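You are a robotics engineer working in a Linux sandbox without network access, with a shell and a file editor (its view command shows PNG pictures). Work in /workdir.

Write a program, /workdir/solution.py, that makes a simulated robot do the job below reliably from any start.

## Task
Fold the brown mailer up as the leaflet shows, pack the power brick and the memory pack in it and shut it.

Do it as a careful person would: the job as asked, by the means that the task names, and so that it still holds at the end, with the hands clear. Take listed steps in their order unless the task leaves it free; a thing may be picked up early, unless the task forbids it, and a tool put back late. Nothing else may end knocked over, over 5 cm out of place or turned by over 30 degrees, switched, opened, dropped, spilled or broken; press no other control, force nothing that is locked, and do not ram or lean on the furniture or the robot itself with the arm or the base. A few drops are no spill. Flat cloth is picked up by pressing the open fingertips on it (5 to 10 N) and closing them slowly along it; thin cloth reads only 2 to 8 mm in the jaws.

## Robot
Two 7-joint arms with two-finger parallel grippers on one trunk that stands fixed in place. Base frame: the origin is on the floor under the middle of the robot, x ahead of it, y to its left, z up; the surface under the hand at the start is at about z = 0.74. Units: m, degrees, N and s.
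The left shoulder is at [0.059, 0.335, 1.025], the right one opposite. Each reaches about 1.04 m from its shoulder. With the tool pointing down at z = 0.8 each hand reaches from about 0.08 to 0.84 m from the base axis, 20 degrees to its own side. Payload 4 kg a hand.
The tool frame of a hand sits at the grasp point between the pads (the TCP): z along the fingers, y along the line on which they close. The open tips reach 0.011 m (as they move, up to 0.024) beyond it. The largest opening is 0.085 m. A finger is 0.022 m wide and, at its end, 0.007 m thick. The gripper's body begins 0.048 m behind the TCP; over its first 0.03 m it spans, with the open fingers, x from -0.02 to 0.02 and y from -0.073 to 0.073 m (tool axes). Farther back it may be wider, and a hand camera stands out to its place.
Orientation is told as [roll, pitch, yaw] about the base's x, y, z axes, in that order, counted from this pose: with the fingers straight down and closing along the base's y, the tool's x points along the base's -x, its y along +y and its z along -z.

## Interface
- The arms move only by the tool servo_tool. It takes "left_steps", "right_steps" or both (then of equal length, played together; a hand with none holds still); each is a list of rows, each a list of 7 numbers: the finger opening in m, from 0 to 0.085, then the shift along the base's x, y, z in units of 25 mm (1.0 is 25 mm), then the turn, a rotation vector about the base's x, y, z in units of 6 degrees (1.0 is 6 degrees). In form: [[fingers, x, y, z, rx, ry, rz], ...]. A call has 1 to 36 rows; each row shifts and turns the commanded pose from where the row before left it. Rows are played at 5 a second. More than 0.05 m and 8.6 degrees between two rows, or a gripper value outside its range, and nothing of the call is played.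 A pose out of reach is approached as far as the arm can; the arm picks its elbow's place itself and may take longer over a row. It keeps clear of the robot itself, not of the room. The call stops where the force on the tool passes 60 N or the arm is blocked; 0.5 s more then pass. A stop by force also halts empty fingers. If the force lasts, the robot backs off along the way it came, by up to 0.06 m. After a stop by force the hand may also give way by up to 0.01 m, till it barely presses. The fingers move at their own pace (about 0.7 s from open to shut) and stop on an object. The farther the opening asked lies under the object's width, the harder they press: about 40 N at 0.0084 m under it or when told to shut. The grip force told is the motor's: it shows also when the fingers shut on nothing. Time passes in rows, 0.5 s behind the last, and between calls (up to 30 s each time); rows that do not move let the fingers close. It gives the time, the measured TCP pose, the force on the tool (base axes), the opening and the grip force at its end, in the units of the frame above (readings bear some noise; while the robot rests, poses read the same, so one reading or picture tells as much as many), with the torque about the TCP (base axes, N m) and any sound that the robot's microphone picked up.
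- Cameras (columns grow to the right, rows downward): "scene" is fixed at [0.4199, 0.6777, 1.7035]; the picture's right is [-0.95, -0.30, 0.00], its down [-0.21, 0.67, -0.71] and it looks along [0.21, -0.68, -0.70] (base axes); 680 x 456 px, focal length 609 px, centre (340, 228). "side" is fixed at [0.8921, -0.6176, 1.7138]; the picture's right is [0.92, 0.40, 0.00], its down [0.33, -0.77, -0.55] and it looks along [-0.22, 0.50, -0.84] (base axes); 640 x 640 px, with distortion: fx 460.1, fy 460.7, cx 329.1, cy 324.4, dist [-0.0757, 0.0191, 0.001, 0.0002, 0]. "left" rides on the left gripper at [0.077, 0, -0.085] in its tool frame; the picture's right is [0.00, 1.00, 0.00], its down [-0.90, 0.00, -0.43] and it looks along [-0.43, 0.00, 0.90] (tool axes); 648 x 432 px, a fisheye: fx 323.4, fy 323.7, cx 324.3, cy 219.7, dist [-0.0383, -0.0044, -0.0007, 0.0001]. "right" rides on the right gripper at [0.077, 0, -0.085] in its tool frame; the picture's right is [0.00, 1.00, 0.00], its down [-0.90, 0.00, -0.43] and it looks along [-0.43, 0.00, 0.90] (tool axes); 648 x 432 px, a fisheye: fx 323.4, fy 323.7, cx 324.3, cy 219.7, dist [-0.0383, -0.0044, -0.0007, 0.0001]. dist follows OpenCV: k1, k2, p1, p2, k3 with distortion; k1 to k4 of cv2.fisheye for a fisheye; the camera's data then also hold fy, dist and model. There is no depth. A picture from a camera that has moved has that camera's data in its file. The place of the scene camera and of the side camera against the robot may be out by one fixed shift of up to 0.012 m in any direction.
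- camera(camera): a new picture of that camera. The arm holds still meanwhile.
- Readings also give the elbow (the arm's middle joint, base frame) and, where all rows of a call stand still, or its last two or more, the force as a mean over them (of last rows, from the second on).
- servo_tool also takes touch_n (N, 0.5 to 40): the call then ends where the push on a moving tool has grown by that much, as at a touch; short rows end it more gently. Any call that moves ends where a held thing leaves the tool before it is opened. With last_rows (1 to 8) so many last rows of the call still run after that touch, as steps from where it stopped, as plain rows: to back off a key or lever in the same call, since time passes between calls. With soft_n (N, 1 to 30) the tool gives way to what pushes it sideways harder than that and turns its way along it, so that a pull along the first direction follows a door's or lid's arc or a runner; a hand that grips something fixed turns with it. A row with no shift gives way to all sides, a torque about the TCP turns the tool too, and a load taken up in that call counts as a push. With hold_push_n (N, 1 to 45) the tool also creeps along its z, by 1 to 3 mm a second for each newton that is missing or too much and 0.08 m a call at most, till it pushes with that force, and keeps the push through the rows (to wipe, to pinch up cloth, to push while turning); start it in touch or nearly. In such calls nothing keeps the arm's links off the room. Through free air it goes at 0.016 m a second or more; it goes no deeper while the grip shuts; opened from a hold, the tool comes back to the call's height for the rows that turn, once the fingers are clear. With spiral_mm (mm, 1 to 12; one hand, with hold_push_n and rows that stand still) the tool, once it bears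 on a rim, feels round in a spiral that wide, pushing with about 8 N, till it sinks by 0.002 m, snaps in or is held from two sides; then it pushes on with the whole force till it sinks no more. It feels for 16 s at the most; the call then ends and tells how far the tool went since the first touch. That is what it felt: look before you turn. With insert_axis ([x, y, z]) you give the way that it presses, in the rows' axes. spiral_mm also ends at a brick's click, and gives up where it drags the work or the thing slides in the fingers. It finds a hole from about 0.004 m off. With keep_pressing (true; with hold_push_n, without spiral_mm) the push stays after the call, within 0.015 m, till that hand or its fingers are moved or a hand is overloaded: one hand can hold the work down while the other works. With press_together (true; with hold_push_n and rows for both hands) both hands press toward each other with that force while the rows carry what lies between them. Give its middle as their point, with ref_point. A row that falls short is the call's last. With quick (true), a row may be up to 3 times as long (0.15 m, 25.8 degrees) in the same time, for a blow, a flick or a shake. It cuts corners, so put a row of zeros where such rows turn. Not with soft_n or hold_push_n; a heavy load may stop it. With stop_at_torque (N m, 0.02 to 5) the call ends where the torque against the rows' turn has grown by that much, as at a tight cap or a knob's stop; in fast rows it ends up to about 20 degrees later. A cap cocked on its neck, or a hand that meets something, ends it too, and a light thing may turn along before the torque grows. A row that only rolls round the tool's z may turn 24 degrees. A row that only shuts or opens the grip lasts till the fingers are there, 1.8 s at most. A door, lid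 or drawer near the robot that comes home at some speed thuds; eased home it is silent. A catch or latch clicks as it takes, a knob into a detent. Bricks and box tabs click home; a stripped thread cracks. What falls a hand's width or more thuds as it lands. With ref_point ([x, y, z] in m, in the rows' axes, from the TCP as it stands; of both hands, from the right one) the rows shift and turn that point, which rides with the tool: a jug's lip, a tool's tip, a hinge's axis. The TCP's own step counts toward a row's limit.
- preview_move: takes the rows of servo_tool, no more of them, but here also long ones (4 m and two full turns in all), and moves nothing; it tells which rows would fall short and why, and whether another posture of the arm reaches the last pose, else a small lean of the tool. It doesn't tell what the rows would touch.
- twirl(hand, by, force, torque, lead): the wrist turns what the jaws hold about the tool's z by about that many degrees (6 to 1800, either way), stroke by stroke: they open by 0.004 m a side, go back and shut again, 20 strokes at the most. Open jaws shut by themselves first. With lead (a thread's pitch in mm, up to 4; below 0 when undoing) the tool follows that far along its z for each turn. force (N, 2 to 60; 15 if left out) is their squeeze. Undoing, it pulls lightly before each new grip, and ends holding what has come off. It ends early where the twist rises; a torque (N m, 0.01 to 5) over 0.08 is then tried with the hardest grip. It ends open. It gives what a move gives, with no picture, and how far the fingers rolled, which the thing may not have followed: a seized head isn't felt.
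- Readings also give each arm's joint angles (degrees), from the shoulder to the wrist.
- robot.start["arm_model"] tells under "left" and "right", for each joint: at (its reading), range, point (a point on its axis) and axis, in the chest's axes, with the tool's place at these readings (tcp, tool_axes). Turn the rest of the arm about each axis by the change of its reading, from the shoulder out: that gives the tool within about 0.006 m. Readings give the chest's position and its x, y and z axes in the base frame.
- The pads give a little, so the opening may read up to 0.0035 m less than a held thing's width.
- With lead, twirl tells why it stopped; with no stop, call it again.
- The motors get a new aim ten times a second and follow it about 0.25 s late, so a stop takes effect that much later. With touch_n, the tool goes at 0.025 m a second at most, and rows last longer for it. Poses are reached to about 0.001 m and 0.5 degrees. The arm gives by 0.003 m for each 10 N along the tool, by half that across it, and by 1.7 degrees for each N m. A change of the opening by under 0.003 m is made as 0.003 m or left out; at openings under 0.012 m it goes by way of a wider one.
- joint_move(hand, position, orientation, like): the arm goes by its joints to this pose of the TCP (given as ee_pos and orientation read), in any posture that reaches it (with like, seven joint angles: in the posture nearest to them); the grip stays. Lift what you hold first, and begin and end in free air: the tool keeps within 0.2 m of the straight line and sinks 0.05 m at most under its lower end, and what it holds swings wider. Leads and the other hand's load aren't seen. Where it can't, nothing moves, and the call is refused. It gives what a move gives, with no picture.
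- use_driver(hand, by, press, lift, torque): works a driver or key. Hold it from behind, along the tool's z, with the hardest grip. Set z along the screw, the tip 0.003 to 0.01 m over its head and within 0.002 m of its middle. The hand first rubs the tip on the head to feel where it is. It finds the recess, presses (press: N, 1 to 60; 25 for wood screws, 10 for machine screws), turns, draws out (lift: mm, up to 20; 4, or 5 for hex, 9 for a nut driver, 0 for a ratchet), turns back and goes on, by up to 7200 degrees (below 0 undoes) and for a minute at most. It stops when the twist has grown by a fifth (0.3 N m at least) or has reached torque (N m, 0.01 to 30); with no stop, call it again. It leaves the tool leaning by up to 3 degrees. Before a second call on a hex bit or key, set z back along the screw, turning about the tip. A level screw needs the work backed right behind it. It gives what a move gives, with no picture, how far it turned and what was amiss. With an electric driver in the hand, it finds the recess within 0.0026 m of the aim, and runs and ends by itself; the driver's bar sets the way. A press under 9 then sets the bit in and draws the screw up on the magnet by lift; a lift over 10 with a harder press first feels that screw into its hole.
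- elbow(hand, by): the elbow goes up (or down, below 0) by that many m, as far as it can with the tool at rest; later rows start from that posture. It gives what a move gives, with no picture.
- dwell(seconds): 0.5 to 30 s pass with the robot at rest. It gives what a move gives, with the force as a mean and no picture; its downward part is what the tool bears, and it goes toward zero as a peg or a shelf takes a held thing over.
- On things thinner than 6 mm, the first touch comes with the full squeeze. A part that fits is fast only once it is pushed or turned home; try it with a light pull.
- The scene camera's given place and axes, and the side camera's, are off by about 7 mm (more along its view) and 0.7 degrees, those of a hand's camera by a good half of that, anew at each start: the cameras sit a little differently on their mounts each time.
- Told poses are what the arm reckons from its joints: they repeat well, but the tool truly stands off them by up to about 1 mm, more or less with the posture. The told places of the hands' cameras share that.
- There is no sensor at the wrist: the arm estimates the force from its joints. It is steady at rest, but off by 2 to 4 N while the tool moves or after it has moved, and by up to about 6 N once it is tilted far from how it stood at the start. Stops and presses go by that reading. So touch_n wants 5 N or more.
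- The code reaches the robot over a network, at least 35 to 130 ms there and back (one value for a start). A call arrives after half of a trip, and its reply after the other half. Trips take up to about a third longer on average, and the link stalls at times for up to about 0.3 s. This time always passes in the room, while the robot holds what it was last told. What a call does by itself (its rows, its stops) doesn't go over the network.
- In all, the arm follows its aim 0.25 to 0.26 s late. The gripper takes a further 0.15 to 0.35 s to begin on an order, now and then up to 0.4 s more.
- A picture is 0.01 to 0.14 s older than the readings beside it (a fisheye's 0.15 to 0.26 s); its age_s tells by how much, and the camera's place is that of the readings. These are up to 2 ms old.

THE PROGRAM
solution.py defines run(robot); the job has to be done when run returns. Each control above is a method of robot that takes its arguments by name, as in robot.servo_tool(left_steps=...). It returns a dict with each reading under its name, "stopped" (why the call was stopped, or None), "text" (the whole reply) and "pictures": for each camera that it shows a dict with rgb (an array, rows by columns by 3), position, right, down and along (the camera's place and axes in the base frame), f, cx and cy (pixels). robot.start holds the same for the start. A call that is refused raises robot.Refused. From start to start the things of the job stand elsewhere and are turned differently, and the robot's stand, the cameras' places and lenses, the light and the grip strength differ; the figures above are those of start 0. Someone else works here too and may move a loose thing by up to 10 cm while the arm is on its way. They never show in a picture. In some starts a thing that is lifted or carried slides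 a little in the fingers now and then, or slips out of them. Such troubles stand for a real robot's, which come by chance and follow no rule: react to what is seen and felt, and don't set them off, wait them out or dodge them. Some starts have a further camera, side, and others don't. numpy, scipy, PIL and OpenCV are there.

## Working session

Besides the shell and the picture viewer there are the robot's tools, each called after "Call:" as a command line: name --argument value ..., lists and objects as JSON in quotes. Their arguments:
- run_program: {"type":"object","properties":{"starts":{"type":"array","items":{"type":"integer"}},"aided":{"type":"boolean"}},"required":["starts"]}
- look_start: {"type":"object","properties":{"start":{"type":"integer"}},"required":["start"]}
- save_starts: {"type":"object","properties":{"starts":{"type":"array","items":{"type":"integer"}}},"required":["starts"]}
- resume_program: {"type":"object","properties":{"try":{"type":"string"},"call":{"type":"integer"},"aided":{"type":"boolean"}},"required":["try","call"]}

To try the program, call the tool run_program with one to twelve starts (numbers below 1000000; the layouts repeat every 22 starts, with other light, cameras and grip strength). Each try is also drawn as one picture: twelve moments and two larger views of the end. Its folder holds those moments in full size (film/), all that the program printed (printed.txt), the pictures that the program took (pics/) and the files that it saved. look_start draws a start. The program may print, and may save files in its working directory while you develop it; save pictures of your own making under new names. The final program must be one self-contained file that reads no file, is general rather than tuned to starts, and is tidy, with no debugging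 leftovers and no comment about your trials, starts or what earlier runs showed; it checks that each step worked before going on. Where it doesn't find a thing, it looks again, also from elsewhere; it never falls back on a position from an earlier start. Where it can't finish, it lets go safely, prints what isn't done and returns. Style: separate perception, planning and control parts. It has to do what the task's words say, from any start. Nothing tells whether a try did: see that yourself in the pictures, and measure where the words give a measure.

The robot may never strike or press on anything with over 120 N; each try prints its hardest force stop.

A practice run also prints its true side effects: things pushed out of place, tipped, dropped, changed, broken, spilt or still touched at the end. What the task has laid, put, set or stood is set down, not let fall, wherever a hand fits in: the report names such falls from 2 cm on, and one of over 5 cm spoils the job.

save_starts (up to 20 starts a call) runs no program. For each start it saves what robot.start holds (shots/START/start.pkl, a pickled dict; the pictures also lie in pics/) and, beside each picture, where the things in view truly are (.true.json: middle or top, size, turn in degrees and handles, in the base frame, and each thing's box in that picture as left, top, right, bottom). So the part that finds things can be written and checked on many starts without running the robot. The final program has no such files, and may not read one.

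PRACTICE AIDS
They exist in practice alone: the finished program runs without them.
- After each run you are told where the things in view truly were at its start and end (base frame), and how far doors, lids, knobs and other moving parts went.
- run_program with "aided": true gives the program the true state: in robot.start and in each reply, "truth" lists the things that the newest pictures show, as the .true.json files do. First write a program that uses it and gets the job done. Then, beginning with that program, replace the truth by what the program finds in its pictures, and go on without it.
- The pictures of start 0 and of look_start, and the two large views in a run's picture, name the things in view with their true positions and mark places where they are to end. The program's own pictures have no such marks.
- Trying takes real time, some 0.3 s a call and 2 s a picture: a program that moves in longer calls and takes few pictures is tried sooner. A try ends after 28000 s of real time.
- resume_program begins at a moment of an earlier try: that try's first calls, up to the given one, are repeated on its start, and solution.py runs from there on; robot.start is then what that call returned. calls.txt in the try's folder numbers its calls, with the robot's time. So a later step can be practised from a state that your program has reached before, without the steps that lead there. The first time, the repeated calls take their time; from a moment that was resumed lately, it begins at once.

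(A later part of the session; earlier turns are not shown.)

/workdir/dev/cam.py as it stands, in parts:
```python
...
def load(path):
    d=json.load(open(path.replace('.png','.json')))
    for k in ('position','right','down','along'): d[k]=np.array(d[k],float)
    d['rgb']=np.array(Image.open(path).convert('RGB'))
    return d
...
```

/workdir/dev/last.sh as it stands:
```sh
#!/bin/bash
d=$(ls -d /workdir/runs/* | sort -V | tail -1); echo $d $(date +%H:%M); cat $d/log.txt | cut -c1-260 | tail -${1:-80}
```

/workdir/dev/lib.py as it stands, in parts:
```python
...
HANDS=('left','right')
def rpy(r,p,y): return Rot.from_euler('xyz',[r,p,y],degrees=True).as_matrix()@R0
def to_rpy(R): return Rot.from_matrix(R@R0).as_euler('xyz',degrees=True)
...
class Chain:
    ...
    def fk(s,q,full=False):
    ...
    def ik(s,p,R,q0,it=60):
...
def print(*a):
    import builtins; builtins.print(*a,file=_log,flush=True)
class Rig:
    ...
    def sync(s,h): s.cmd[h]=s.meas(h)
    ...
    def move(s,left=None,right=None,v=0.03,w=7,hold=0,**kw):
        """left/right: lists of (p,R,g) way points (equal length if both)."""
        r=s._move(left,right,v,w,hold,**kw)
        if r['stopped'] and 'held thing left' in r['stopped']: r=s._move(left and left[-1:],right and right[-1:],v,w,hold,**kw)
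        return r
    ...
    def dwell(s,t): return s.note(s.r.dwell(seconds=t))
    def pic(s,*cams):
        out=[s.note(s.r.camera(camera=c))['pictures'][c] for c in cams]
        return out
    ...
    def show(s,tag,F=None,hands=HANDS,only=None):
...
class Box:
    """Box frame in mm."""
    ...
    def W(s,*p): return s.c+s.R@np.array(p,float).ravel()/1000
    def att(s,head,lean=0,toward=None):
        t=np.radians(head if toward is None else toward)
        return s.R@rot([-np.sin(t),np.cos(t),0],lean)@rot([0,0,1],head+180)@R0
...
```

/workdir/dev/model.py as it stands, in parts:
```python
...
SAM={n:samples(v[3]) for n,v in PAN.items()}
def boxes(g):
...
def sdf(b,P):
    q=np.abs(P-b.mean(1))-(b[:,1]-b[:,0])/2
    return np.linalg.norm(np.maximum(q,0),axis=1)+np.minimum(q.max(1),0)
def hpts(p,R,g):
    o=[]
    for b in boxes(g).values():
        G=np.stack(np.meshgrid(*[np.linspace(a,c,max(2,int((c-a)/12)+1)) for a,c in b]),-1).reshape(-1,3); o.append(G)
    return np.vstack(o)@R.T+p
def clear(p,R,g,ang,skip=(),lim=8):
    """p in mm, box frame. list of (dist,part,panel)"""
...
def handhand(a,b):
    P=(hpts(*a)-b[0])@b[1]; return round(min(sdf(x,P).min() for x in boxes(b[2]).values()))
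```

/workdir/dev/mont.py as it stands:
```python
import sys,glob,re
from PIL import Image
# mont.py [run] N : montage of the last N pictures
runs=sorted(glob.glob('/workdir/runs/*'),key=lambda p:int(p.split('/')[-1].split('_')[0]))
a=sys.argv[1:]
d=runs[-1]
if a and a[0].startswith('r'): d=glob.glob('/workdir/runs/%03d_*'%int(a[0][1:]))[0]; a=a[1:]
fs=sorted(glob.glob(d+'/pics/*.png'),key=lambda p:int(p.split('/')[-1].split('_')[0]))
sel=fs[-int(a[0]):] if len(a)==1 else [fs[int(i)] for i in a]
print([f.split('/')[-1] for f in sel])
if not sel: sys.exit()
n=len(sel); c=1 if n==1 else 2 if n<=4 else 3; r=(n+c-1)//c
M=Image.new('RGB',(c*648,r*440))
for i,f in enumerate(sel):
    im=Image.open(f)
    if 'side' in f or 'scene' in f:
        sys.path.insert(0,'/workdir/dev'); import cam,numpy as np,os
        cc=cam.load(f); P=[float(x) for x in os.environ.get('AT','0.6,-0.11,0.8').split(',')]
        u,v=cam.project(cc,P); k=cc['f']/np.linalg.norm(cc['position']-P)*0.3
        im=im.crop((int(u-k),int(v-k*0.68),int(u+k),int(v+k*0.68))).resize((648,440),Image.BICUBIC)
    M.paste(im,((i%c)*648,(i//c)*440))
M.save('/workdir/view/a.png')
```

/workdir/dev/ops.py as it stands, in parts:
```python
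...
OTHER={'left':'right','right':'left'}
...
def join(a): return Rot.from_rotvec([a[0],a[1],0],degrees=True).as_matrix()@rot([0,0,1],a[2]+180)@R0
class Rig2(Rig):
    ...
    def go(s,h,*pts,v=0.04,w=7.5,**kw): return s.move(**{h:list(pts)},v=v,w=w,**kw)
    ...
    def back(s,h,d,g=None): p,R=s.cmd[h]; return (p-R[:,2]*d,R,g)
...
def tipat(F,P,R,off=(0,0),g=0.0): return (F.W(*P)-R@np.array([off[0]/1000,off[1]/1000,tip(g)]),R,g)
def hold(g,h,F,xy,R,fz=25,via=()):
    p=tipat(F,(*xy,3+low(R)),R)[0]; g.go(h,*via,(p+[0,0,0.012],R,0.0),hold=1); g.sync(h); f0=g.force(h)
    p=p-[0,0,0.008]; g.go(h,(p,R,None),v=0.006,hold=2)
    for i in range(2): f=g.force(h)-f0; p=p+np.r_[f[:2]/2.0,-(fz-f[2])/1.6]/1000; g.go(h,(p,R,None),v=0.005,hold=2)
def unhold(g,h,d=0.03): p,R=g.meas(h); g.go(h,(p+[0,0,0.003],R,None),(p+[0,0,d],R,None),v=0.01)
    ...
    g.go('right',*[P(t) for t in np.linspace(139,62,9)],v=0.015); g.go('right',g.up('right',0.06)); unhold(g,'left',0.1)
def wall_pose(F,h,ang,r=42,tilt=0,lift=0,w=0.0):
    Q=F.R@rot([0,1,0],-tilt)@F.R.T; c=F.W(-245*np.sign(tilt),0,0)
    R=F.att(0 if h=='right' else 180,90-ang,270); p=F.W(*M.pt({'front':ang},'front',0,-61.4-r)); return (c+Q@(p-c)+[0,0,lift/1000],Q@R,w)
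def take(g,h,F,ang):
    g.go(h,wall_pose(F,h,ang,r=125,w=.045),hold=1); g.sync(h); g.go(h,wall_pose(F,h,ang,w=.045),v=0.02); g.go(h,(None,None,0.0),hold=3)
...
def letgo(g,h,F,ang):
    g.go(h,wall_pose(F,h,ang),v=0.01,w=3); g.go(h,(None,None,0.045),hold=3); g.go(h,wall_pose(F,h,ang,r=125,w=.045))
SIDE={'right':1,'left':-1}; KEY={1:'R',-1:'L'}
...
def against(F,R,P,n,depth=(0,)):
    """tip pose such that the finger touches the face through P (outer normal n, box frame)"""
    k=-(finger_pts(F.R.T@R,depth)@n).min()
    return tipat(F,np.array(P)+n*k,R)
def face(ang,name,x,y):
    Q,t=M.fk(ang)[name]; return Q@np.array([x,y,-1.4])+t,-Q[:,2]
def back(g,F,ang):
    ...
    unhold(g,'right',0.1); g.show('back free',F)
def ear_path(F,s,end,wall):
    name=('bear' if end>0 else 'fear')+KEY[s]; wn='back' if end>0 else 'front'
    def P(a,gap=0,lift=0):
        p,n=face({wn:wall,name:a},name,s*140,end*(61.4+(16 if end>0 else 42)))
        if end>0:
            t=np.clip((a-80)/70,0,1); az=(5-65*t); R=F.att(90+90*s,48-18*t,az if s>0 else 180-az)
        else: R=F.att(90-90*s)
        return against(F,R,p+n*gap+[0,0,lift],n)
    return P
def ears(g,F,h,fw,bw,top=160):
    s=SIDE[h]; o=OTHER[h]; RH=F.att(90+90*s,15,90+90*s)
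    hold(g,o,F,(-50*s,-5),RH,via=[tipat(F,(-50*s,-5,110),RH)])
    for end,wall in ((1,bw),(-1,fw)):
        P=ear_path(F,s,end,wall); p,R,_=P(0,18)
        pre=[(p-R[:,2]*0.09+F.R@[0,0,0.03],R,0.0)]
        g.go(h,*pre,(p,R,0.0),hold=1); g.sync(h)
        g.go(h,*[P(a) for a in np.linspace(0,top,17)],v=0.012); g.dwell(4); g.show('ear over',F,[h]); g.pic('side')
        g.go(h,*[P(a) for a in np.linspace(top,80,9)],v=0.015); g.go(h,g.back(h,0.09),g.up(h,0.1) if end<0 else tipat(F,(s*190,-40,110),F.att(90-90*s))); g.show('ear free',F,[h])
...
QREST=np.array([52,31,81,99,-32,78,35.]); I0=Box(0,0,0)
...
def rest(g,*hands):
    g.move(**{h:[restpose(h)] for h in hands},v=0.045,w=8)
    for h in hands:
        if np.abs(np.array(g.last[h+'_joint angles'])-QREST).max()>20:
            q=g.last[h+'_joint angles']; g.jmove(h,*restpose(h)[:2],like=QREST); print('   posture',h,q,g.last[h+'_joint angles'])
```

View /workdir/view/a.png

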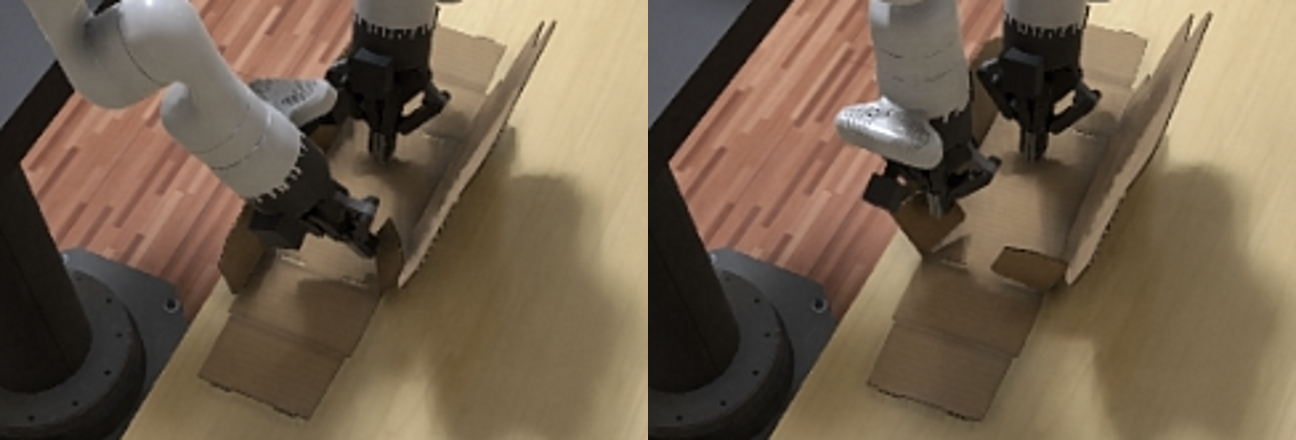

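```bash
cd /workdir; sed -n 60,72p runs/029_start0/calls.txt; cat > solution.py <<'EOF'
import sys; sys.path.insert(0,'/workdir/dev')
from ops import *
from lib import print
def run(robot):
    g=Rig2(robot); g.g['right']=g.g['left']=0.0; F=Box(0.55,0.04,-90); h='right'; g.pic('side')
    P=ear_path(F,1,-1,78); p,R,_=P(0,18)
    g.go(h,(p+[0,0,0.12],R,0.0)); g.show('a',F)
    g.go(h,(p,R,0.0),hold=1); g.sync(h); g.show('b',F)
    for a in range(0,100,12):
        g.go(h,P(a),v=0.012,hold=1); g.show(str(a),F)
        if a in(24,48): g.pic('side')
EOF
```

```text
60 168.6 s servo_tool
61 172.8 s servo_tool
62 177.4 s dwell
63 177.6 s camera
64 180.2 s servo_tool
65 186.5 s servo_tool
66 189.1 s servo_tool
67 194.1 s servo_tool
68 198.7 s dwell
69 198.8 s camera
70 201.2 s servo_tool
71 202.8 s servo_tool
72 206.0 s servo_tool
```

Call:
resume_program --try "029_start0" --call 65 --aided true

```text
start 0: the program ran to its end; ended at 200 s after 14 calls; force stops 0; side effects: mailer is still touched; mailer right front ear is still touched; picture: runs/030_start0/film.png
truly, at the start (base frame, m): brown mailer middle [0.594, -0.115, 0.741], turned -87.0 degrees; power brick middle [0.768, 0.203, 0.752], turned 158.0 degrees; brown mailer inside top [0.598, -0.114, 0.743], turned -87.0 degrees; memory pack middle [0.815, -0.488, 0.749], turned 138.0 degrees; brown mailer right inner wall middle [0.604, -0.326, 0.741], turned to 0.0 degrees (shut 90.0, open 0.0); brown mailer right wall top middle [0.602, -0.289, 0.741], turned to 0.0 degrees (shut 90.0, open 0.0); brown mailer right front ear middle [0.506, -0.246, 0.741], turned to -0.0 degrees (shut 90.0, open 0.0); brown mailer right outer wall middle [0.6, -0.252, 0.741], turned to 0.0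 degrees (shut 90.0, open 0.0); brown mailer right back ear middle [0.694, -0.238, 0.741], turned to 0.0 degrees (shut 90.0, open 0.0); brown mailer front wall middle [0.499, -0.119, 0.741], turned to 0.0 degrees (shut 90.0, open 0.0); brown mailer right lid wing middle [0.789, -0.223, 0.741], turned to 0.0 degrees (shut 90.0, open 0.0)
truly, at the end (base frame, m): brown mailer middle [0.557, 0.044, 0.741], turned -86.0 degrees; power brick middle [0.761, 0.471, 0.752], turned -180.0 degrees; brown mailer inside top [0.561, 0.044, 0.743], turned -86.0 degrees; memory pack middle [0.815, -0.488, 0.749], turned 138.0 degrees; brown mailer right front ear middle [0.53, -0.057, 0.774], turned to 93.2 degrees (shut 90.0, open 0.0); brown mailer front wall middle [0.496, 0.04, 0.775], turned to 90.3 degrees (shut 90.0, open 0.0); brown mailer left outer wall middle [0.548, 0.181, 0.742], turned to 0.6 degrees (shut 90.0, open 0.0); brown mailer right outer wall middle [0.566, -0.094, 0.742], turned to 0.0 degrees (shut 90.0, open 0.0); brown mailer left front ear middle [0.487, 0.167, 0.774], turned to -0.5 degrees (shut 90.0, open 0.0); brown mailer back wall middle [0.631, 0.049, 0.773], turned to 67.9 degrees (shut 90.0, open 0.0); brown mailer right back ear middle [0.612, -0.056, 0.782], turned to 84.3 degrees (shut 90.0, open 0.0); brown mailer right wall top middle [0.568, -0.131, 0.742], turned to 1.2 degrees (shut 90.0, open 0.0); brown mailer left back ear middle [0.623, 0.176, 0.772], turned to -1.0 degrees (shut 90.0, open 0.0); brown mailer left wall top middle [0.545, 0.218, 0.742], turned to 0.8 degrees (shut 90.0, open 0.0); brown mailer right inner wall middle [0.571, -0.168, 0.742], turned to 0.0 degrees (shut 90.0, open 0.0); brown mailer lid middle [0.666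, 0.051, 0.86], turned to 0.6 degrees (shut 90.0, open 0.0)
truly, parts that move: brown mailer right inner wall turns from 90 (shut) to 0 (open) degrees: 0 at the start, 0 to 0 on the way, 0 at the end; brown mailer right wall top turns from 90 (shut) to 0 (open) degrees: 0 at the start, 0 to 1.2 on the way, 1.2 at the end; brown mailer right front ear turns from 90 (shut) to 0 (open) degrees: -0 at the start, -0.6 to 93.2 on the way, 93.2 at the end; brown mailer right outer wall turns from 90 (shut) to 0 (open) degrees: 0 at the start, -1.4 to 0.1 on the way, 0 at the end; brown mailer right back ear turns from 90 (shut) to 0 (open) degrees: 0 at the start, -1.1 to 146 on the way, 84.3 at the end; brown mailer front wall turns from 90 (shut) to 0 (open) degrees: 0 at the start, 0 to 95 on the way, 90.3 at the end; brown mailer right lid wing turns from 90 (shut) to 0 (open) degrees: 0 at the start, 0 to 0.1 on the way, 0.1 at the end; brown mailer left inner wall turns from 90 (shut) to 0 (open) degrees: -0 at the start, -0 to -0 on the way, -0 at the end
```

```bash
cd /workdir; dev/last.sh; AT=0.55,-0.04,0.8 python dev/mont.py 2
```

```text
/workdir/runs/030_start0 01:53
[2] 188s a: L(-55.3,-5.1,28.4) f(1,-1,26) g0 R(140.6,-95.3,181.2) f(1,0,0) g0 M(0,0,1;-90,0) BW=68 FW=78 RBE=84
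[3] 190s b: L(-55.3,-5.1,28.4) f(1,-1,26) g0 R(140.7,-95.3,60.4) f(-1,-0,1) g0 M(0,0,1;-90,0) BW=68 FW=78 RBE=84
[4] 191s 0: L(-55.3,-5.1,28.4) f(1,-1,26) g0 R(140.2,-78.3,65.3) f(-1,-3,0) g0 M(0,0,1;-90,0) BW=68 FW=84 RBE=84 RFE=6
[5] 192s 12: L(-55.3,-5.1,28.4) f(1,-1,26) g0 R(141.8,-71.5,67.0) f(-0,-1,2) g0 M(0,0,1;-90,0) BW=68 FW=89 RBE=84 RFE=7
[6] 193s 24: L(-55.3,-5.1,28.4) f(1,-1,26) g0 R(141.8,-64.9,68.0) f(-1,-4,1) g0 M(0,0,1;-90,0) BW=68 FW=94 RBE=84 RFE=10
[8] 194s 36: L(-55.3,-5.1,28.4) f(1,-1,26) g0 R(140.8,-57.8,69.4) f(1,-3,-0) g0 M(0,0,1;-90,0) BW=68 FW=95 RBE=84 RFE=21
[9] 195s 48: L(-55.5,-4.7,28.4) f(1,-0,25) g0 R(138.7,-52.2,70.8) f(1,-7,1) g0 M(-1,1,2;-89,0) BW=68 FW=95 RBE=84 RFE=27
[11] 196s 60: L(-56.6,-3.5,28.6) f(-0,1,23) g0 R(136.3,-43.9,72.2) f(5,-6,2) g0 M(-2,4,2;-88,0) BW=68 FW=95 RBE=84 RFE=30
[12] 198s 72: L(-57.3,-2.9,28.7) f(-1,2,24) g0 R(132.2,-37.6,74.2) f(10,-5,1) g0 M(-3,6,2;-87,0) BW=68 FW=95 RBE=84 RFE=38
[13] 199s 84: L(-58.0,-2.6,28.5) f(-1,3,24) g0 R(117.9,-32.7,75.0) f(1,-1,2) g0 M(-4,7,1;-86,0) BW=68 FW=89 RBE=84 RFE=72
[14] 200s 96: L(-58.0,-2.6,28.5) f(-1,3,24) g0 R(110.7,-29.9,74.9) f(5,-2,-0) g0 M(-4,7,1;-86,0) BW=68 FW=90 RBE=84 RFE=93
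['100_side.png', '103_side.png']
```

```bash
cd /workdir; python - <<'EOF'
s=open('dev/ops.py').read()
a=s.index("def ear_path"); b=s.index("QREST=")
s=s[:a]+'''def ear_path(F,s,end,wall):
    name=('bear' if end>0 else 'fear')+KEY[s]; wn='back' if end>0 else 'front'
    def P(a,gap=0):
        p,n=face({wn:wall,name:a},name,s*142,end*(61.4+16))
        t=np.clip((a-80)/70,0,1); az=(12-72*t if a>30 else 12)*end; R=F.att(90+90*s,48-18*t,az if s>0 else 180-az)
        return against(F,R,p+n*gap,n)
    return P
def ears(g,F,h,fw,bw,top=150):
    s=SIDE[h]; o=OTHER[h]; RH=F.att(90+90*s,18,90+90*s)
    hold(g,o,F,(-55*s,-5),RH,via=[tipat(F,(-55*s,-5,130),RH)])
    for end,wall in ((1,bw),(-1,fw)):
        P=ear_path(F,s,end,wall); p,R,_=P(0,20)
        g.go(h,(p-R[:,2]*0.09+[0,0,0.03],R,0.0),(p,R,0.0),hold=1); g.sync(h)
        g.go(h,*[P(a) for a in np.linspace(0,top,17)],v=0.012); g.dwell(4); g.show('ear over',F,[h])
        g.go(h,*[P(a) for a in np.linspace(top,70,9)],v=0.015); g.go(h,g.back(h,0.1)); g.show('ear free',F,[h])
    unhold(g,o,0.13)
'''+s[b:]
s=s.replace("def wall_pose(F,h,ang,r=42,tilt=0,lift=0,w=0.0):","def wall_pose(F,h,ang,r=42,tilt=0,lift=0,w=0.0,pivot=245):").replace("c=F.W(-245*np.sign(tilt),0,0)","c=F.W(-pivot*np.sign(tilt),0,0)")
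s+='''def side_up(g,F,h,pivot,top=92):
    s=SIDE[h]; o=OTHER[h]; ang=80; k=KEY[s]
    R=F.att(90+90*s,55,90-90*s); z0=1.5+22*np.sin(np.radians(55))
    g.go(o,wall_pose(F,o,ang,r=190,w=.045)); take(g,o,F,ang); g.show('taken',F)
    tilt=np.degrees(55/(245+pivot))
    g.move(**{o:[wall_pose(F,o,ang,tilt=s*tilt,lift=2,pivot=pivot)]*2,h:[tipat(F,(s*285,0,120),R,(11,0)),tipat(F,(s*275,0,60),R,(11,0))]},v=0.04,hold=1); g.sync(h); g.show('tilt',F)
    g.go(h,tipat(F,(s*270,0,z0),R,(11,0)),tipat(F,(s*224,0,z0),R,(11,0)),v=0.02)
    letgo(g,o,F,ang); g.show('lowered',F)
    RH=F.att(90+90*s,25,90+90*s)
    hold(g,o,F,(20*s,-5),RH,via=[tipat(F,(20*s,-5,130),RH)]); g.show('held',F)
    def P(t):
        p,n=face({'outer'+k:t},'inner'+k,s*np.interp(t,(8,50),(224,215)),0); return against(F,R,p,n,(0,np.interp(t,(5,50),(26,36))))
    g.go(h,*[P(t) for t in np.linspace(10,top,13)],v=0.025); g.dwell(4); g.show('up',F); g.pic('side')
    g.go(h,*[P(t) for t in np.linspace(top,40,7)],v=0.03); g.go(h,g.back(h,0.06)); unhold(g,o,0.13); g.show('free',F)
'''
open('dev/ops.py','w').write(s)
EOF
cat > /tmp/t.py <<'EOF'
import sys; sys.path.insert(0,'/workdir/dev')
from ops import *; from builtins import print
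F=Box(0,0,0,0)
def chk(w,ang,skip=(),lim=8): return M.clear(w[0]*1000,w[1],w[2]*1000,ang,skip,lim)
for end in (1,-1):
    P=ear_path(F,1,end,72 if end>0 else 78)
    for a in (0,30,60,90,120,140,150):
        ang={'front':78,'back':72,'bearR':a if end>0 else 85,'fearR':a if end<0 else 0}
        RH=F.att(180,18,180); hp=tipat(F,(-55,-5,5),RH); w=P(a)
        print(end,a,chk(w,ang),M.handhand((w[0]*1000,w[1],0),(hp[0]*1000,RH,0)),np.round(w[0]*1000))
RH=F.att(180,25,180); hp=tipat(F,(20,-5,6),RH)
print(chk(hp,{'front':78,'back':72,'bearL':85,'fearL':85,'outerL':55,'outerR':100}))
EOF
python /tmp/t.py
cat > solution.py <<'EOF'
import sys; sys.path.insert(0,'/workdir/dev')
from ops import *
from lib import print
def run(robot):
    g=Rig2(robot); g.g['right']=g.g['left']=0.0; F=Box(0.55,0.04,-90)
    ears(g,F,'right',78,72); rest(g,'left','right')
    ears(g,F,'left',76,70); rest(g,'left','right'); g.pic('side'); g.show('ears',F)
    side_up(g,F,'right',245); rest(g,'left','right')
    side_up(g,F,'left',103); rest(g,'left','right'); g.pic('side'); g.show('sides',F)
EOF
sed -n 52,57p runs/029_start0/calls.txt
```

```text
1 0 [(-4, 'dist', 'bearR'), (-2, 'cam', 'wingR'), (6, 'pad', 'outerR')] 192 [160.  80.  30.]
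1 30 [(0, 'pad', 'bearR'), (8, 'pad', 'outerR')] 188 [160.  60.  36.]
1 60 [(0, 'pad', 'bearR')] 173 [149.  41.  42.]
1 90 [(0, 'pad', 'bearR')] 150 [126.  27.  47.]
1 120 [(1, 'pad', 'bearR')] 98 [101.  20.  49.]
1 140 [(1, 'pad', 'bearR')] 54 [83. 23. 48.]
1 150 [(0, 'pad', 'bearR')] 33 [74. 28. 47.]
-1 0 [(-4, 'dist', 'fearR'), (6, 'pad', 'outerR')] 189 [160. -78.  31.]
-1 30 [(1, 'pad', 'fearR'), (8, 'pad', 'outerR')] 184 [160. -58.  36.]
-1 60 [(1, 'pad', 'fearR')] 171 [149. -38.  40.]
-1 90 [(0, 'pad', 'fearR')] 148 [126. -24.  43.]
-1 120 [(-8, 'link', 'bearR'), (1, 'pad', 'fearR')] 99 [101. -17.  45.]
-1 140 [(-14, 'link', 'bearR'), (1, 'pad', 'fearR')] 56 [ 83. -20.  45.]
-1 150 [(-6, 'knuck', 'bearR'), (1, 'pad', 'fearR')] 34 [ 75. -25.  44.]
[(-4, 'cam', 'fearL'), (-1, 'pad', 'base'), (3, 'cam', 'bearL'), (6, 'knuck', 'front')]
52 135.7 s servo_tool
53 137.7 s servo_tool
54 143.1 s joint_move
55 155.2 s joint_move
56 160.0 s servo_tool
57 161.8 s servo_tool
```

```bash
cd /workdir; cat > /tmp/t.py <<'EOF'
import sys; sys.path.insert(0,'/workdir/dev')
from ops import *; from builtins import print
import itertools
F=Box(0,0,0,0)
def cloud(ang,names):
    K=M.fk(ang); return np.vstack([M.SAM[n][::2]@K[n][0].T+K[n][1] for n in names])
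B=M.boxes(0); B2={k:b for k,b in B.items() if not k.startswith(('pad',))}
B3={k:b for k,b in B2.items() if not k in('dist1','dist-1')}
def mind(P,w,B):
    Q=(P-w[0]*1000)@w[1]; return min(M.sdf(b,Q).min() for b in B.values())-1.4
RH=F.att(180,18,180); hp=tipat(F,(-55,-5,5),RH); HP=M.hpts(hp[0]*1000,RH,0)[::7]
for end in (1,-1):
  name='bearR' if end>0 else 'fearR'; wn='back' if end>0 else 'front'
  for a,gap in ((0,20),(0,0),(45,0),(90,0),(120,0),(150,0)):
    angs=[{'front':f,'back':b,'bearR':a if end>0 else 85,'fearR':a if end<0 else 0} for f,b in ((70,66),(84,80))]
    oth=np.vstack([cloud(x,[n for n in ('base','front','back','lid','flap','wingR','outerR','innerR','fearR','bearR') if n!=name]) for x in angs]+[HP])
    own=cloud({wn:74,name:a},[name]); res=[]
    p,n=face({wn:74,name:a},name,143,end*(61.4+18))
    for head,lean,az in itertools.product((0,45,90,135,180,210),(0,15,30,45,55),range(-120,121,30)):
        if lean==0 and az: continue
        R=F.att(head,lean,az); w=against(F,R,p+n*gap,n)
        res.append((round(min(mind(oth,w,B2),mind(own,w,B3)*1.5,mind(own,w,B2)*3+12),0),head,lean,az))
    res.sort(reverse=True); print(end,a,gap,[tuple(map(int,r)) for r in res[:3]],'| 180:',[tuple(map(int,r)) for r in res if r[1]==180][:3],'| 90:',[tuple(map(int,r)) for r in res if r[1]==90][:3])
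EOF
time python /tmp/t.py
```

```text
1 0 20 [(35, 45, 55, 60), (34, 90, 55, 90), (34, 45, 55, 30)] | 180: [(18, 180, 55, 0), (17, 180, 55, 60), (9, 180, 55, 30)] | 90: [(34, 90, 55, 90), (30, 90, 55, 60), (22, 90, 55, 120)]
1 0 0 [(21, 45, 55, 30), (20, 90, 45, -60), (20, 45, 55, 60)] | 180: [(17, 180, 55, 60), (13, 180, 45, -60), (10, 180, 55, 0)] | 90: [(20, 90, 45, -60), (15, 90, 55, 90), (10, 90, 55, 60)]
1 45 0 [(29, 0, 45, 0), (27, 180, 55, 0), (27, 0, 55, 0)] | 180: [(27, 180, 55, 0), (23, 180, 45, -30), (20, 180, 45, 0)] | 90: [(18, 90, 45, -30), (13, 90, 45, 0), (12, 90, 55, 0)]
1 90 0 [(21, 45, 45, -30), (19, 135, 45, -30), (19, 45, 30, -30)] | 180: [(15, 180, 55, 0), (14, 180, 30, -30), (12, 180, 15, -60)] | 90: [(18, 90, 55, 0), (18, 90, 45, -30), (15, 90, 55, -30)]
1 120 0 [(21, 90, 30, -90), (17, 135, 45, -30), (17, 45, 30, -30)] | 180: [(16, 180, 15, -90), (13, 180, 15, -60), (12, 180, 30, -30)] | 90: [(21, 90, 30, -90), (16, 90, 30, -60), (9, 90, 55, 0)]
1 150 0 [(19, 90, 30, -90), (15, 135, 30, -60), (13, 135, 45, -30)] | 180: [(11, 180, 30, -60), (7, 180, 55, -30), (6, 180, 30, -90)] | 90: [(19, 90, 30, -90), (7, 90, 30, -120), (5, 90, 30, -60)]
-1 0 20 [(51, 135, 55, -60), (49, 135, 55, -90), (49, 45, 55, -60)] | 180: [(43, 180, 55, -60), (33, 180, 55, -90), (31, 180, 45, -60)] | 90: [(48, 90, 55, -60), (40, 90, 55, -90), (38, 90, 45, -60)]
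-1 0 0 [(34, 90, 55, -60), (31, 135, 55, -90), (29, 135, 55, -60)] | 180: [(24, 180, 55, -60), (16, 180, 55, -90), (16, 180, 45, -60)] | 90: [(34, 90, 55, -60), (25, 90, 45, -60), (21, 90, 55, -30)]
-1 45 0 [(30, 135, 45, -30), (29, 180, 45, 0), (29, 180, 45, -30)] | 180: [(29, 180, 45, 0), (29, 180, 45, -30), (27, 180, 55, 0)] | 90: [(25, 90, 45, -30), (23, 90, 45, 0), (18, 90, 45, 30)]
-1 90 0 [(28, 210, 45, 0), (27, 180, 55, 0), (27, 45, 45, 0)] | 180: [(27, 180, 55, 0), (25, 180, 45, 0), (22, 180, 55, -30)] | 90: [(18, 90, 55, 0), (15, 90, 55, -30), (15, 90, 45, 0)]
-1 120 0 [(15, 90, 55, 0), (14, 45, 30, 0), (14, 45, 15, 0)] | 180: [(12, 180, 55, 0), (10, 180, 45, 0), (8, 180, 30, 0)] | 90: [(15, 90, 55, 0), (7, 90, 15, 0), (7, 90, 15, -30)]
-1 150 0 [(15, 90, 0, 0), (14, 210, 15, 90), (14, 0, 15, 90)] | 180: [(8, 180, 15, 60), (5, 180, 15, 30), (3, 180, 15, 90)] | 90: [(15, 90, 0, 0), (13, 90, 15, 0), (12, 90, 30, 0)]
real	0m37.565s
user	0m37.559s
sys	0m0.087s
```

```bash
cd /workdir; python - <<'EOF'
s=open('dev/ops.py').read()
a=s.index("        p,n=face({wn:wall,name:a}"); b=s.index("        return against(F,R,p+n*gap,n)")
s=s[:a]+'''        p,n=face({wn:wall,name:a},name,s*145,end*(61.4+np.interp(a,(0,90),(15,18))))
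        K=((0,180,54,4),(45,180,54,0),(90,180,50,-5),(120,180,30,-35),(150,180,30,-60)) if end>0 else ((0,90,45,-45),(45,90,45,-15),(90,70,42,0),(120,55,25,0),(150,70,8,0))
        K=np.array(K); head,lean,az=(np.interp(a,K[:,0],K[:,i]) for i in (1,2,3))
        R=F.att(90+s*(head-90),lean,90+s*(az-90))
'''+s[b:]
s=s.replace("RH=F.att(90+90*s,25,90+90*s)","RH=F.att(90+90*s,8,90+90*s)").replace("(20*s,-5)","(10*s,-5)").replace("(20*s,-5,130)","(10*s,-5,130)")
open('dev/ops.py','w').write(s)
EOF
cat > /tmp/t.py <<'EOF'
import sys; sys.path.insert(0,'/workdir/dev')
from ops import *; from builtins import print
F=Box(0,0,0,0)
def chk(w,ang,skip=(),lim=10): return M.clear(w[0]*1000,w[1],w[2]*1000,ang,skip,lim)
for end in (1,-1):
    P=ear_path(F,1,end,72 if end>0 else 78)
    for a,gap in ((0,20),(0,0),(30,0),(60,0),(90,0),(105,0),(120,0),(135,0),(150,0)):
        ang={'front':78,'back':72,'bearR':a if end>0 else 85,'fearR':a if end<0 else 0}
        RH=F.att(180,18,180); hp=tipat(F,(-55,-5,5),RH); w=P(a,gap)
        print(end,a,chk(w,ang),M.handhand((w[0]*1000,w[1],0),(hp[0]*1000,RH,0)),np.round(w[0]*1000))
RH=F.att(180,8,180); hp=tipat(F,(10,-5,4),RH)
print(chk(hp,{'front':78,'back':72,'bearL':85,'fearL':85,'outerL':55,'outerR':100}))
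EOF
python /tmp/t.py
```

```text
1 0 [(8, 'dist', 'bearR')] 200 [165.  97.  20.]
1 0 [(-3, 'pad', 'bearR'), (5, 'pad', 'outerR')] 196 [165.  77.  27.]
1 30 [(0, 'pad', 'bearR'), (8, 'pad', 'outerR')] 190 [165.  56.  34.]
1 60 [(0, 'pad', 'bearR')] 175 [152.  35.  42.]
1 90 [(0, 'pad', 'bearR')] 150 [127.  23.  48.]
1 105 [(0, 'pad', 'bearR')] 122 [113.  18.  51.]
1 120 [(2, 'pad', 'bearR')] 79 [97. 17. 53.]
1 135 [(1, 'pad', 'bearR')] 55 [84. 20. 52.]
1 150 [(1, 'pad', 'bearR')] 31 [72. 27. 49.]
-1 0 [] 194 [ 157. -108.   27.]
-1 0 [(0, 'pad', 'fearR')] 186 [157. -88.  31.]
-1 30 [(1, 'pad', 'fearR'), (9, 'pad', 'outerR')] 186 [161. -61.  37.]
-1 60 [(1, 'pad', 'fearR')] 171 [148. -35.  42.]
-1 90 [(1, 'pad', 'fearR')] 143 [125. -21.  46.]
-1 105 [(2, 'pad', 'fearR')] 124 [113. -20.  49.]
-1 120 [(1, 'pad', 'fearR')] 101 [ 99. -21.  50.]
-1 135 [(1, 'pad', 'fearR')] 74 [ 84. -25.  51.]
-1 150 [(0, 'pad', 'fearR')] 51 [ 71. -32.  50.]
[(0, 'pad', 'base')]
```

Call:
resume_program --try "029_start0" --call 55 --aided true

```text
start 0: the program crashed; ended at 186 s after 10 calls; force stops 0; side effects: mailer is still touched; picture: runs/031_start0/film.png
truly, at the start (base frame, m): brown mailer middle [0.594, -0.115, 0.741], turned -87.0 degrees; power brick middle [0.768, 0.203, 0.752], turned 158.0 degrees; brown mailer inside top [0.598, -0.114, 0.743], turned -87.0 degrees; memory pack middle [0.815, -0.488, 0.749], turned 138.0 degrees; brown mailer right inner wall middle [0.604, -0.326, 0.741], turned to 0.0 degrees (shut 90.0, open 0.0); brown mailer right wall top middle [0.602, -0.289, 0.741], turned to 0.0 degrees (shut 90.0, open 0.0); brown mailer right front ear middle [0.506, -0.246, 0.741], turned to -0.0 degrees (shut 90.0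, open 0.0); brown mailer right outer wall middle [0.6, -0.252, 0.741], turned to 0.0 degrees (shut 90.0, open 0.0); brown mailer right back ear middle [0.694, -0.238, 0.741], turned to 0.0 degrees (shut 90.0, open 0.0); brown mailer front wall middle [0.499, -0.119, 0.741], turned to 0.0 degrees (shut 90.0, open 0.0); brown mailer right lid wing middle [0.789, -0.223, 0.741], turned to 0.0 degrees (shut 90.0, open 0.0)
truly, at the end (base frame, m): brown mailer middle [0.55, 0.04, 0.741], turned -90.0 degrees; power brick middle [0.761, 0.471, 0.752], turned -180.0 degrees; brown mailer inside top [0.554, 0.04, 0.743], turned -90.0 degrees; memory pack middle [0.815, -0.488, 0.749], turned 138.0 degrees; brown mailer left outer wall middle [0.55, 0.178, 0.742], turned to 0.1 degrees (shut 90.0, open 0.0); brown mailer front wall middle [0.481, 0.04, 0.774], turned to 77.8 degrees (shut 90.0, open 0.0); brown mailer left front ear middle [0.481, 0.168, 0.773], turned to -0.5 degrees (shut 90.0, open 0.0); brown mailer back wall middle [0.624, 0.041, 0.773], turned to 68.8 degrees (shut 90.0, open 0.0); brown mailer left back ear middle [0.624, 0.168, 0.772], turned to -1.0 degrees (shut 90.0, open 0.0); brown mailer left wall top middle [0.55, 0.215, 0.742], turned to 0.8 degrees (shut 90.0, open 0.0); brown mailer right front ear middle [0.482, -0.087, 0.773], turned to -0.5 degrees (shut 90.0, open 0.0); brown mailer left inner wall middle [0.55, 0.252, 0.742], turned to -0.0 degrees (shut 90.0, open 0.0); brown mailer left lid wing middle [0.656, 0.158, 0.862], turned to 1.1 degrees (shut 90.0, open 0.0); brown mailer lid middle [0.657, 0.041, 0.861], turned to 0.9 degrees (shut 90.0, open 0.0); brown mailer right inner wall middle [0.551, -0.171, 0.742], turned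 to 0.0 degrees (shut 90.0, open 0.0); brown mailer right wall top middle [0.551, -0.134, 0.742], turned to 0.2 degrees (shut 90.0, open 0.0)
truly, parts that move: brown mailer right inner wall turns from 90 (shut) to 0 (open) degrees: 0 at the start, 0 to 0 on the way, 0 at the end; brown mailer right wall top turns from 90 (shut) to 0 (open) degrees: 0 at the start, 0 to 0.2 on the way, 0.2 at the end; brown mailer right front ear turns from 90 (shut) to 0 (open) degrees: -0 at the start, -0.6 to -0 on the way, -0.5 at the end; brown mailer right outer wall turns from 90 (shut) to 0 (open) degrees: 0 at the start, 0 to 0.1 on the way, 0.1 at the end; brown mailer right back ear turns from 90 (shut) to 0 (open) degrees: 0 at the start, -1.1 to 147.4 on the way, 85.8 at the end; brown mailer front wall turns from 90 (shut) to 0 (open) degrees: 0 at the start, 0 to 77.8 on the way, 77.8 at the end; brown mailer right lid wing turns from 90 (shut) to 0 (open) degrees: 0 at the start, 0 to 0.1 on the way, 0.1 at the end; brown mailer left inner wall turns from 90 (shut) to 0 (open) degrees: -0 at the start, -0 to -0 on the way, -0 at the end
Traceback (most recent call last):
  File "solution.py", line 6, in run
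    ears(g,F,'right',78,72); rest(g,'left','right')
    ~~~~^^^^^^^^^^^^^^^^^^^
  File "/workdir/dev/ops.py", line 115, in ears
    g.go(h,(p-R[:,2]*0.09+[0,0,0.03],R,0.0),(p,R,0.0),hold=1); g.sync(h)
    ~~~~^^^^^^^^^^^^^^^^^^^^^^^^^^^^^^^^^^^^^^^^^^^^^^^^^^^^^
  File "/workdir/dev/ops.py", line 42, in go
    def go(s,h,*pts,v=0.04,w=7.5,**kw): return s.move(**{h:list(pts)},v=v,w=w,**kw)
                                               ~~~~~~^^^^^^^^^^^^^^^^^^^^^^^^^^^^^^
  File "/workdir/dev/lib.py", line 66, in move
    r=s._move(left,right,v,w,hold,**kw)
  File "/workdir/dev/ops.py", line 35, in _move
    if short and s.strict: raise RuntimeError('short')
                           ^^^^^^^^^^^^^^^^^^^^^^^^^^^
RuntimeError: short
```

```bash
cd /workdir; dev/last.sh; AT=0.55,0.04,0.8 python dev/mont.py 4;  tail -3 $(ls -d runs/* | sort -V | tail -1)/calls.txt
```

```text
/workdir/runs/031_start0 02:00
[7] 179s ear over: R(72.2,27.2,45.7) f(-1,-1,2) g0 M(0,0,1;-90,0) BW=69 FW=78 RBE=147
[9] 183s ear free: R(224.3,24.9,103.3) f(-3,1,2) g0 M(0,0,1;-90,0) BW=69 FW=78 RBE=86
   !  right hand out of reach, approached as far as the arm can: row 11 (row 11: joint 4 at its end (1 is at the shoulder); short by 0.004 m and 2.0 degrees)
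   joints [51.7, 65.8, 67.8, 97.3, -82.2, 77.5, -49.4] [7.8, 30.2, 13.7, 144.9, -114.7, 47.5, 130.8]
[]
63 181.7 s servo_tool
64 182.9 s servo_tool
65 186.2 s servo_tool
```

View /workdir/view/a.png

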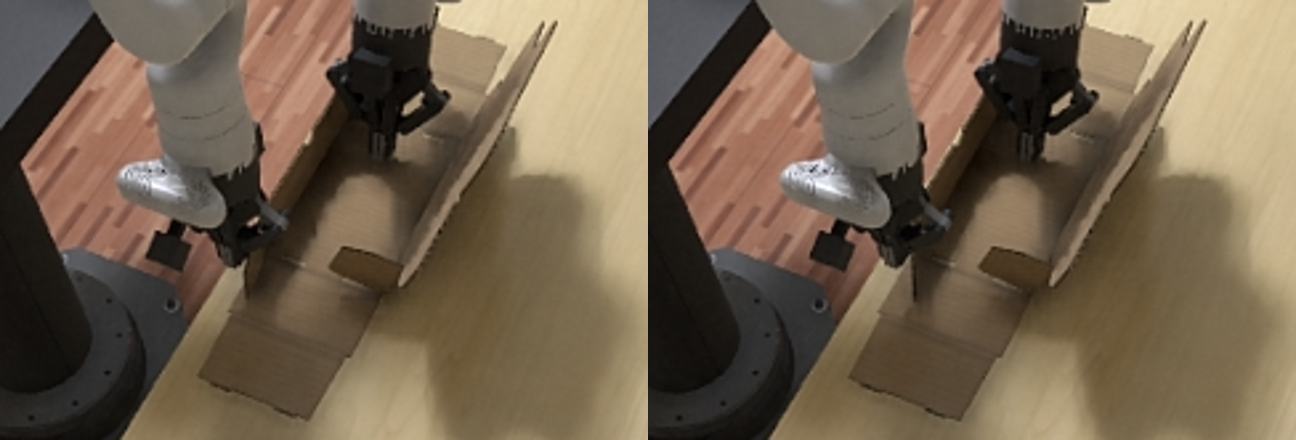

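```bash
cd /workdir; cat > dev/fake.py <<'EOF'
"""Kinematic stand-in for the robot: finds joint limits without the simulator."""
import sys,inspect; sys.path.insert(0,'/workdir/dev')
import numpy as np, pickle
from lib import Chain,rpy,to_rpy,Rot,HANDS
class Refused(Exception): pass
class Fake:
    Refused=Refused
    def __init__(s,start=0,q=None,verbose=True):
        S=pickle.load(open(f'/workdir/shots/{start}/start.pkl','rb')); s.S=S; s.verbose=verbose
        s.ch={h:Chain(S['arm_model'][h],np.array(S['chest position'])) for h in HANDS}
        s.q={h:np.radians(S[h+'_joint angles'] if q is None else q) for h in HANDS}; s.g={h:0.0 for h in HANDS}; s.t=0; s.issues=[]
        s.start=dict(S,**s.reply())
    def reply(s,**kw):
        r={'t':s.t,'stopped':None,'text':'','pictures':{'side':None,'scene':None,'left':None,'right':None}}
        for h in HANDS:
            p,R,P,A=s.ch[h].fk(s.q[h]); r.update({h+'_ee_pos':list(p),h+'_orientation':list(to_rpy(R)),h+'_contact_force':[0,0,0],h+'_gripper_width':s.g[h],h+'_gripper_force':0,h+'_joint angles':list(np.round(np.degrees(s.q[h]),1)),h+'_elbow':list(P[3])})
        return dict(r,**kw)
    def where(s): return '<'.join(f'{f.function}:{f.lineno}' for f in inspect.stack()[2:] if f.function not in('_move','move','go','<module>','servo_tool'))
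    def servo_tool(s,left_steps=None,right_steps=None,**kw):
        for h,rows in (('left',left_steps),('right',right_steps)):
            if not rows: continue
            c=s.ch[h]; p,R=c.fk(s.q[h])[:2]; Q=[];E=[];W=[]
            for r in rows:
                assert np.linalg.norm(r[1:4])<=2.0001 and np.linalg.norm(r[4:])*6<=8.6,r
                p=p+np.array(r[1:4])*0.025; R=Rot.from_rotvec(np.array(r[4:])*6,degrees=True).as_matrix()@R
                s.q[h],e=c.ik(p,R,s.q[h],it=20); s.g[h]=r[0]; Q.append(s.q[h]); E.append(e); W.append(c.fk(s.q[h])[2])
            Q=np.array(Q); m=np.degrees(np.minimum(Q-c.rng[:,0],c.rng[:,1]-Q).min(0)); q6=np.degrees(Q[:,5]).min(); W=np.array(W)
            if max(E)>0.001 or m.min()<6 or q6<12:
                s.issues.append(f"{h} err {max(E)*1000:.0f} margin {m.min():.0f}(j{m.argmin()+1}) q6 {q6:.0f} {np.round(np.degrees(Q[-1])).astype(int)} {s.where()}")
                if s.verbose: print('  ##',s.issues[-1])
        s.t+=0.5+0.2*len(left_steps or right_steps); return s.reply()
    def joint_move(s,hand,position,orientation,like=None):
        s.q[hand],e=s.ch[hand].ik(np.array(position),rpy(*orientation),np.radians(like) if like else s.q[hand]); s.t+=5; return s.reply()
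    def dwell(s,seconds): s.t+=seconds; return s.reply()
    def camera(s,camera): return s.reply()
EOF
cat > /tmp/t.py <<'EOF'
import sys; sys.path.insert(0,'/workdir/dev')
import ops,lib; from ops import *; from fake import Fake; from builtins import print
ops.print=lib.print=lambda *a:None
for x in (0.55,0.58,0.61):
    print(x); r=Fake(q=QREST); g=Rig2(r); F=Box(x,0.0,-90)
    ears(g,F,'right',78,72); rest(g,'left','right')
    side_up(g,F,'right',245); rest(g,'left','right'); print(r.t)
EOF
python /tmp/t.py
```

```text
0.55
  ## right err 32 margin 0(j4) q6 15 [ -14   55  -25  145 -163   49  170] ears:115
  ## right err 0 margin 1(j4) q6 -44 [   4   50  -37   92 -150  -44  110] ears:116
  ## right err 0 margin 16(j5) q6 -44 [ -39   70  -61  107 -148  -23  146] ears:117
  ## right err 0 margin 23(j5) q6 -37 [ -51   66  -71  106 -152  -37  150] ears:117
  ## right err 0 margin 23(j5) q6 -76 [ -47   32  -73   96 -148  -76  148] rest:122
93.4
0.58
  ## right err 11 margin 0(j4) q6 21 [ -18   56  -29  141 -165   45  174] ears:115
  ## right err 0 margin 2(j7) q6 -46 [   6   51  -32   86 -156  -46  117] ears:116
  ## right err 0 margin 9(j5) q6 -46 [ -36   70  -59  101 -157  -26  155] ears:117
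  ## right err 0 margin 15(j5) q6 -39 [ -47   64  -66  100 -160  -39  158] ears:117
  ## right err 0 margin 15(j5) q6 -73 [ -44   28  -65   96 -153  -73  153] rest:122
93.4
0.61
  ## right err 0 margin 0(j4) q6 56 [  23   52   27  137 -132   64  122] ears:115
93.4
```

```bash
cd /workdir; sed -i 's/((0,90,45,-45),(45,90,45,-15),(90,70,42,0)/((0,90,36,-14),(45,80,38,-5),(90,65,38,0)/; s/g.go(h,(p-R\[:,2\]\*0.09+\[0,0,0.03\],R,0.0),(p,R,0.0),hold=1)/g.go(h,(p+F.R@[s*0.05,0,0.075],R,0.0),(p+F.R@[s*0.03,0,0.02],R,0.0),(p,R,0.0),hold=1)/' dev/ops.py; python /tmp/t.py; cat > /tmp/t2.py <<'EOF'
import sys; sys.path.insert(0,'/workdir/dev')
from ops import *; from builtins import print
F=Box(0,0,0,0)
def chk(w,ang,skip=(),lim=10): return M.clear(w[0]*1000,w[1],w[2]*1000,ang,skip,lim)
for end in (-1,):
    P=ear_path(F,1,end,72 if end>0 else 78)
    for a,gap in ((0,20),(0,0),(30,0),(60,0),(90,0),(105,0),(120,0),(135,0),(150,0)):
        ang={'front':78,'back':72,'bearR':a if end>0 else 85,'fearR':a if end<0 else 0}
        RH=F.att(180,18,180); hp=tipat(F,(-55,-5,5),RH); w=P(a,gap)
        print(end,a,chk(w,ang),M.handhand((w[0]*1000,w[1],0),(hp[0]*1000,RH,0)),np.round(w[0]*1000))
EOF
python /tmp/t2.py
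```

```text
0.55
92.8
0.58
92.80000000000001
0.61
87.80000000000001
-1 0 [] 188 [ 159. -100.   29.]
-1 0 [(-4, 'dist', 'fearR'), (9, 'pad', 'outerR')] 182 [159. -81.  33.]
-1 30 [(1, 'dist', 'fearR')] 181 [161. -57.  38.]
-1 60 [(0, 'pad', 'fearR')] 162 [146. -33.  44.]
-1 90 [(0, 'pad', 'fearR')] 139 [125. -21.  47.]
-1 105 [(2, 'pad', 'fearR')] 122 [113. -20.  49.]
-1 120 [(1, 'pad', 'fearR')] 101 [ 99. -21.  50.]
-1 135 [(1, 'pad', 'fearR')] 74 [ 84. -25.  51.]
-1 150 [(0, 'pad', 'fearR')] 51 [ 71. -32.  50.]
```

Call:
resume_program --try "029_start0" --call 55 --aided true

```text
start 0: the program ran to its end; ended at 358 s after 76 calls; force stops 0; side effects: none; picture: runs/032_start0/film.png
truly, at the start (base frame, m): brown mailer middle [0.594, -0.115, 0.741], turned -87.0 degrees; power brick middle [0.768, 0.203, 0.752], turned 158.0 degrees; brown mailer inside top [0.598, -0.114, 0.743], turned -87.0 degrees; memory pack middle [0.815, -0.488, 0.749], turned 138.0 degrees; brown mailer right inner wall middle [0.604, -0.326, 0.741], turned to 0.0 degrees (shut 90.0, open 0.0); brown mailer right wall top middle [0.602, -0.289, 0.741], turned to 0.0 degrees (shut 90.0, open 0.0); brown mailer right front ear middle [0.506, -0.246, 0.741], turned to -0.0 degrees (shut 90.0, open 0.0); brown mailer right outer wall middle [0.6, -0.252, 0.741], turned to 0.0 degrees (shut 90.0, open 0.0); brown mailer right back ear middle [0.694, -0.238, 0.741], turned to 0.0 degrees (shut 90.0, open 0.0); brown mailer front wall middle [0.499, -0.119, 0.741], turned to 0.0 degrees (shut 90.0, open 0.0); brown mailer right lid wing middle [0.789, -0.223, 0.741], turned to 0.0 degrees (shut 90.0, open 0.0)
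truly, at the end (base frame, m): brown mailer middle [0.551, 0.039, 0.741], turned -90.0 degrees; power brick middle [0.761, 0.471, 0.752], turned -180.0 degrees; brown mailer inside top [0.555, 0.039, 0.743], turned -90.0 degrees; memory pack middle [0.815, -0.488, 0.749], turned 138.0 degrees; brown mailer left inner wall middle [0.551, 0.216, 0.821], turned to 1.4 degrees (shut 90.0, open 0.0); brown mailer left wall top middle [0.551, 0.192, 0.793], turned to 1.3 degrees (shut 90.0, open 0.0); brown mailer right inner wall middle [0.551, -0.14, 0.82], turned to 1.3 degrees (shut 90.0, open 0.0); brown mailer left front ear middle [0.509, 0.141, 0.779], turned to 85.9 degrees (shut 90.0, open 0.0); brown mailer left lid wing middle [0.659, 0.156, 0.861], turned to 1.0 degrees (shut 90.0, open 0.0); brown mailer left outer wall middle [0.551, 0.166, 0.766], turned to 46.0 degrees (shut 90.0, open 0.0); brown mailer right wall top middle [0.551, -0.115, 0.792], turned to 1.2 degrees (shut 90.0, open 0.0); brown mailer left back ear middle [0.599, 0.14, 0.782], turned to 86.6 degrees (shut 90.0, open 0.0); brown mailer right outer wall middle [0.551, -0.089, 0.766], turned to 45.2 degrees (shut 90.0, open 0.0); brown mailer right lid wing middle [0.66, -0.079, 0.861], turned to 0.0 degrees (shut 90.0, open 0.0); brown mailer right front ear middle [0.51, -0.063, 0.779], turned to 86.5 degrees (shut 90.0, open 0.0); brown mailer front wall middle [0.482, 0.039, 0.775], turned to 78.0 degrees (shut 90.0, open 0.0)
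truly, parts that move: brown mailer right inner wall turns from 90 (shut) to 0 (open) degrees: 0 at the start, 0 to 5.5 on the way, 1.3 at the end; brown mailer right wall top turns from 90 (shut) to 0 (open) degrees: 0 at the start, 0 to 6.1 on the way, 1.2 at the end; brown mailer right front ear turns from 90 (shut) to 0 (open) degrees: -0 at the start, -0.6 to 149.1 on the way, 86.5 at the end; brown mailer right outer wall turns from 90 (shut) to 0 (open) degrees: 0 at the start, 0 to 86 on the way, 45.2 at the end; brown mailer right back ear turns from 90 (shut) to 0 (open) degrees: 0 at the start, -1.1 to 147.8 on the way, 85.8 at the end; brown mailer front wall turns from 90 (shut) to 0 (open) degrees: 0 at the start, 0 to 79.9 on the way, 78 at the end; brown mailer right lid wing turns from 90 (shut) to 0 (open) degrees: 0 at the start, 0 to 0.1 on the way, 0 at the end; brown mailer left inner wall turns from 90 (shut) to 0 (open) degrees: -0 at the start, -0 to 5.8 on the way, 1.4 at the end
```

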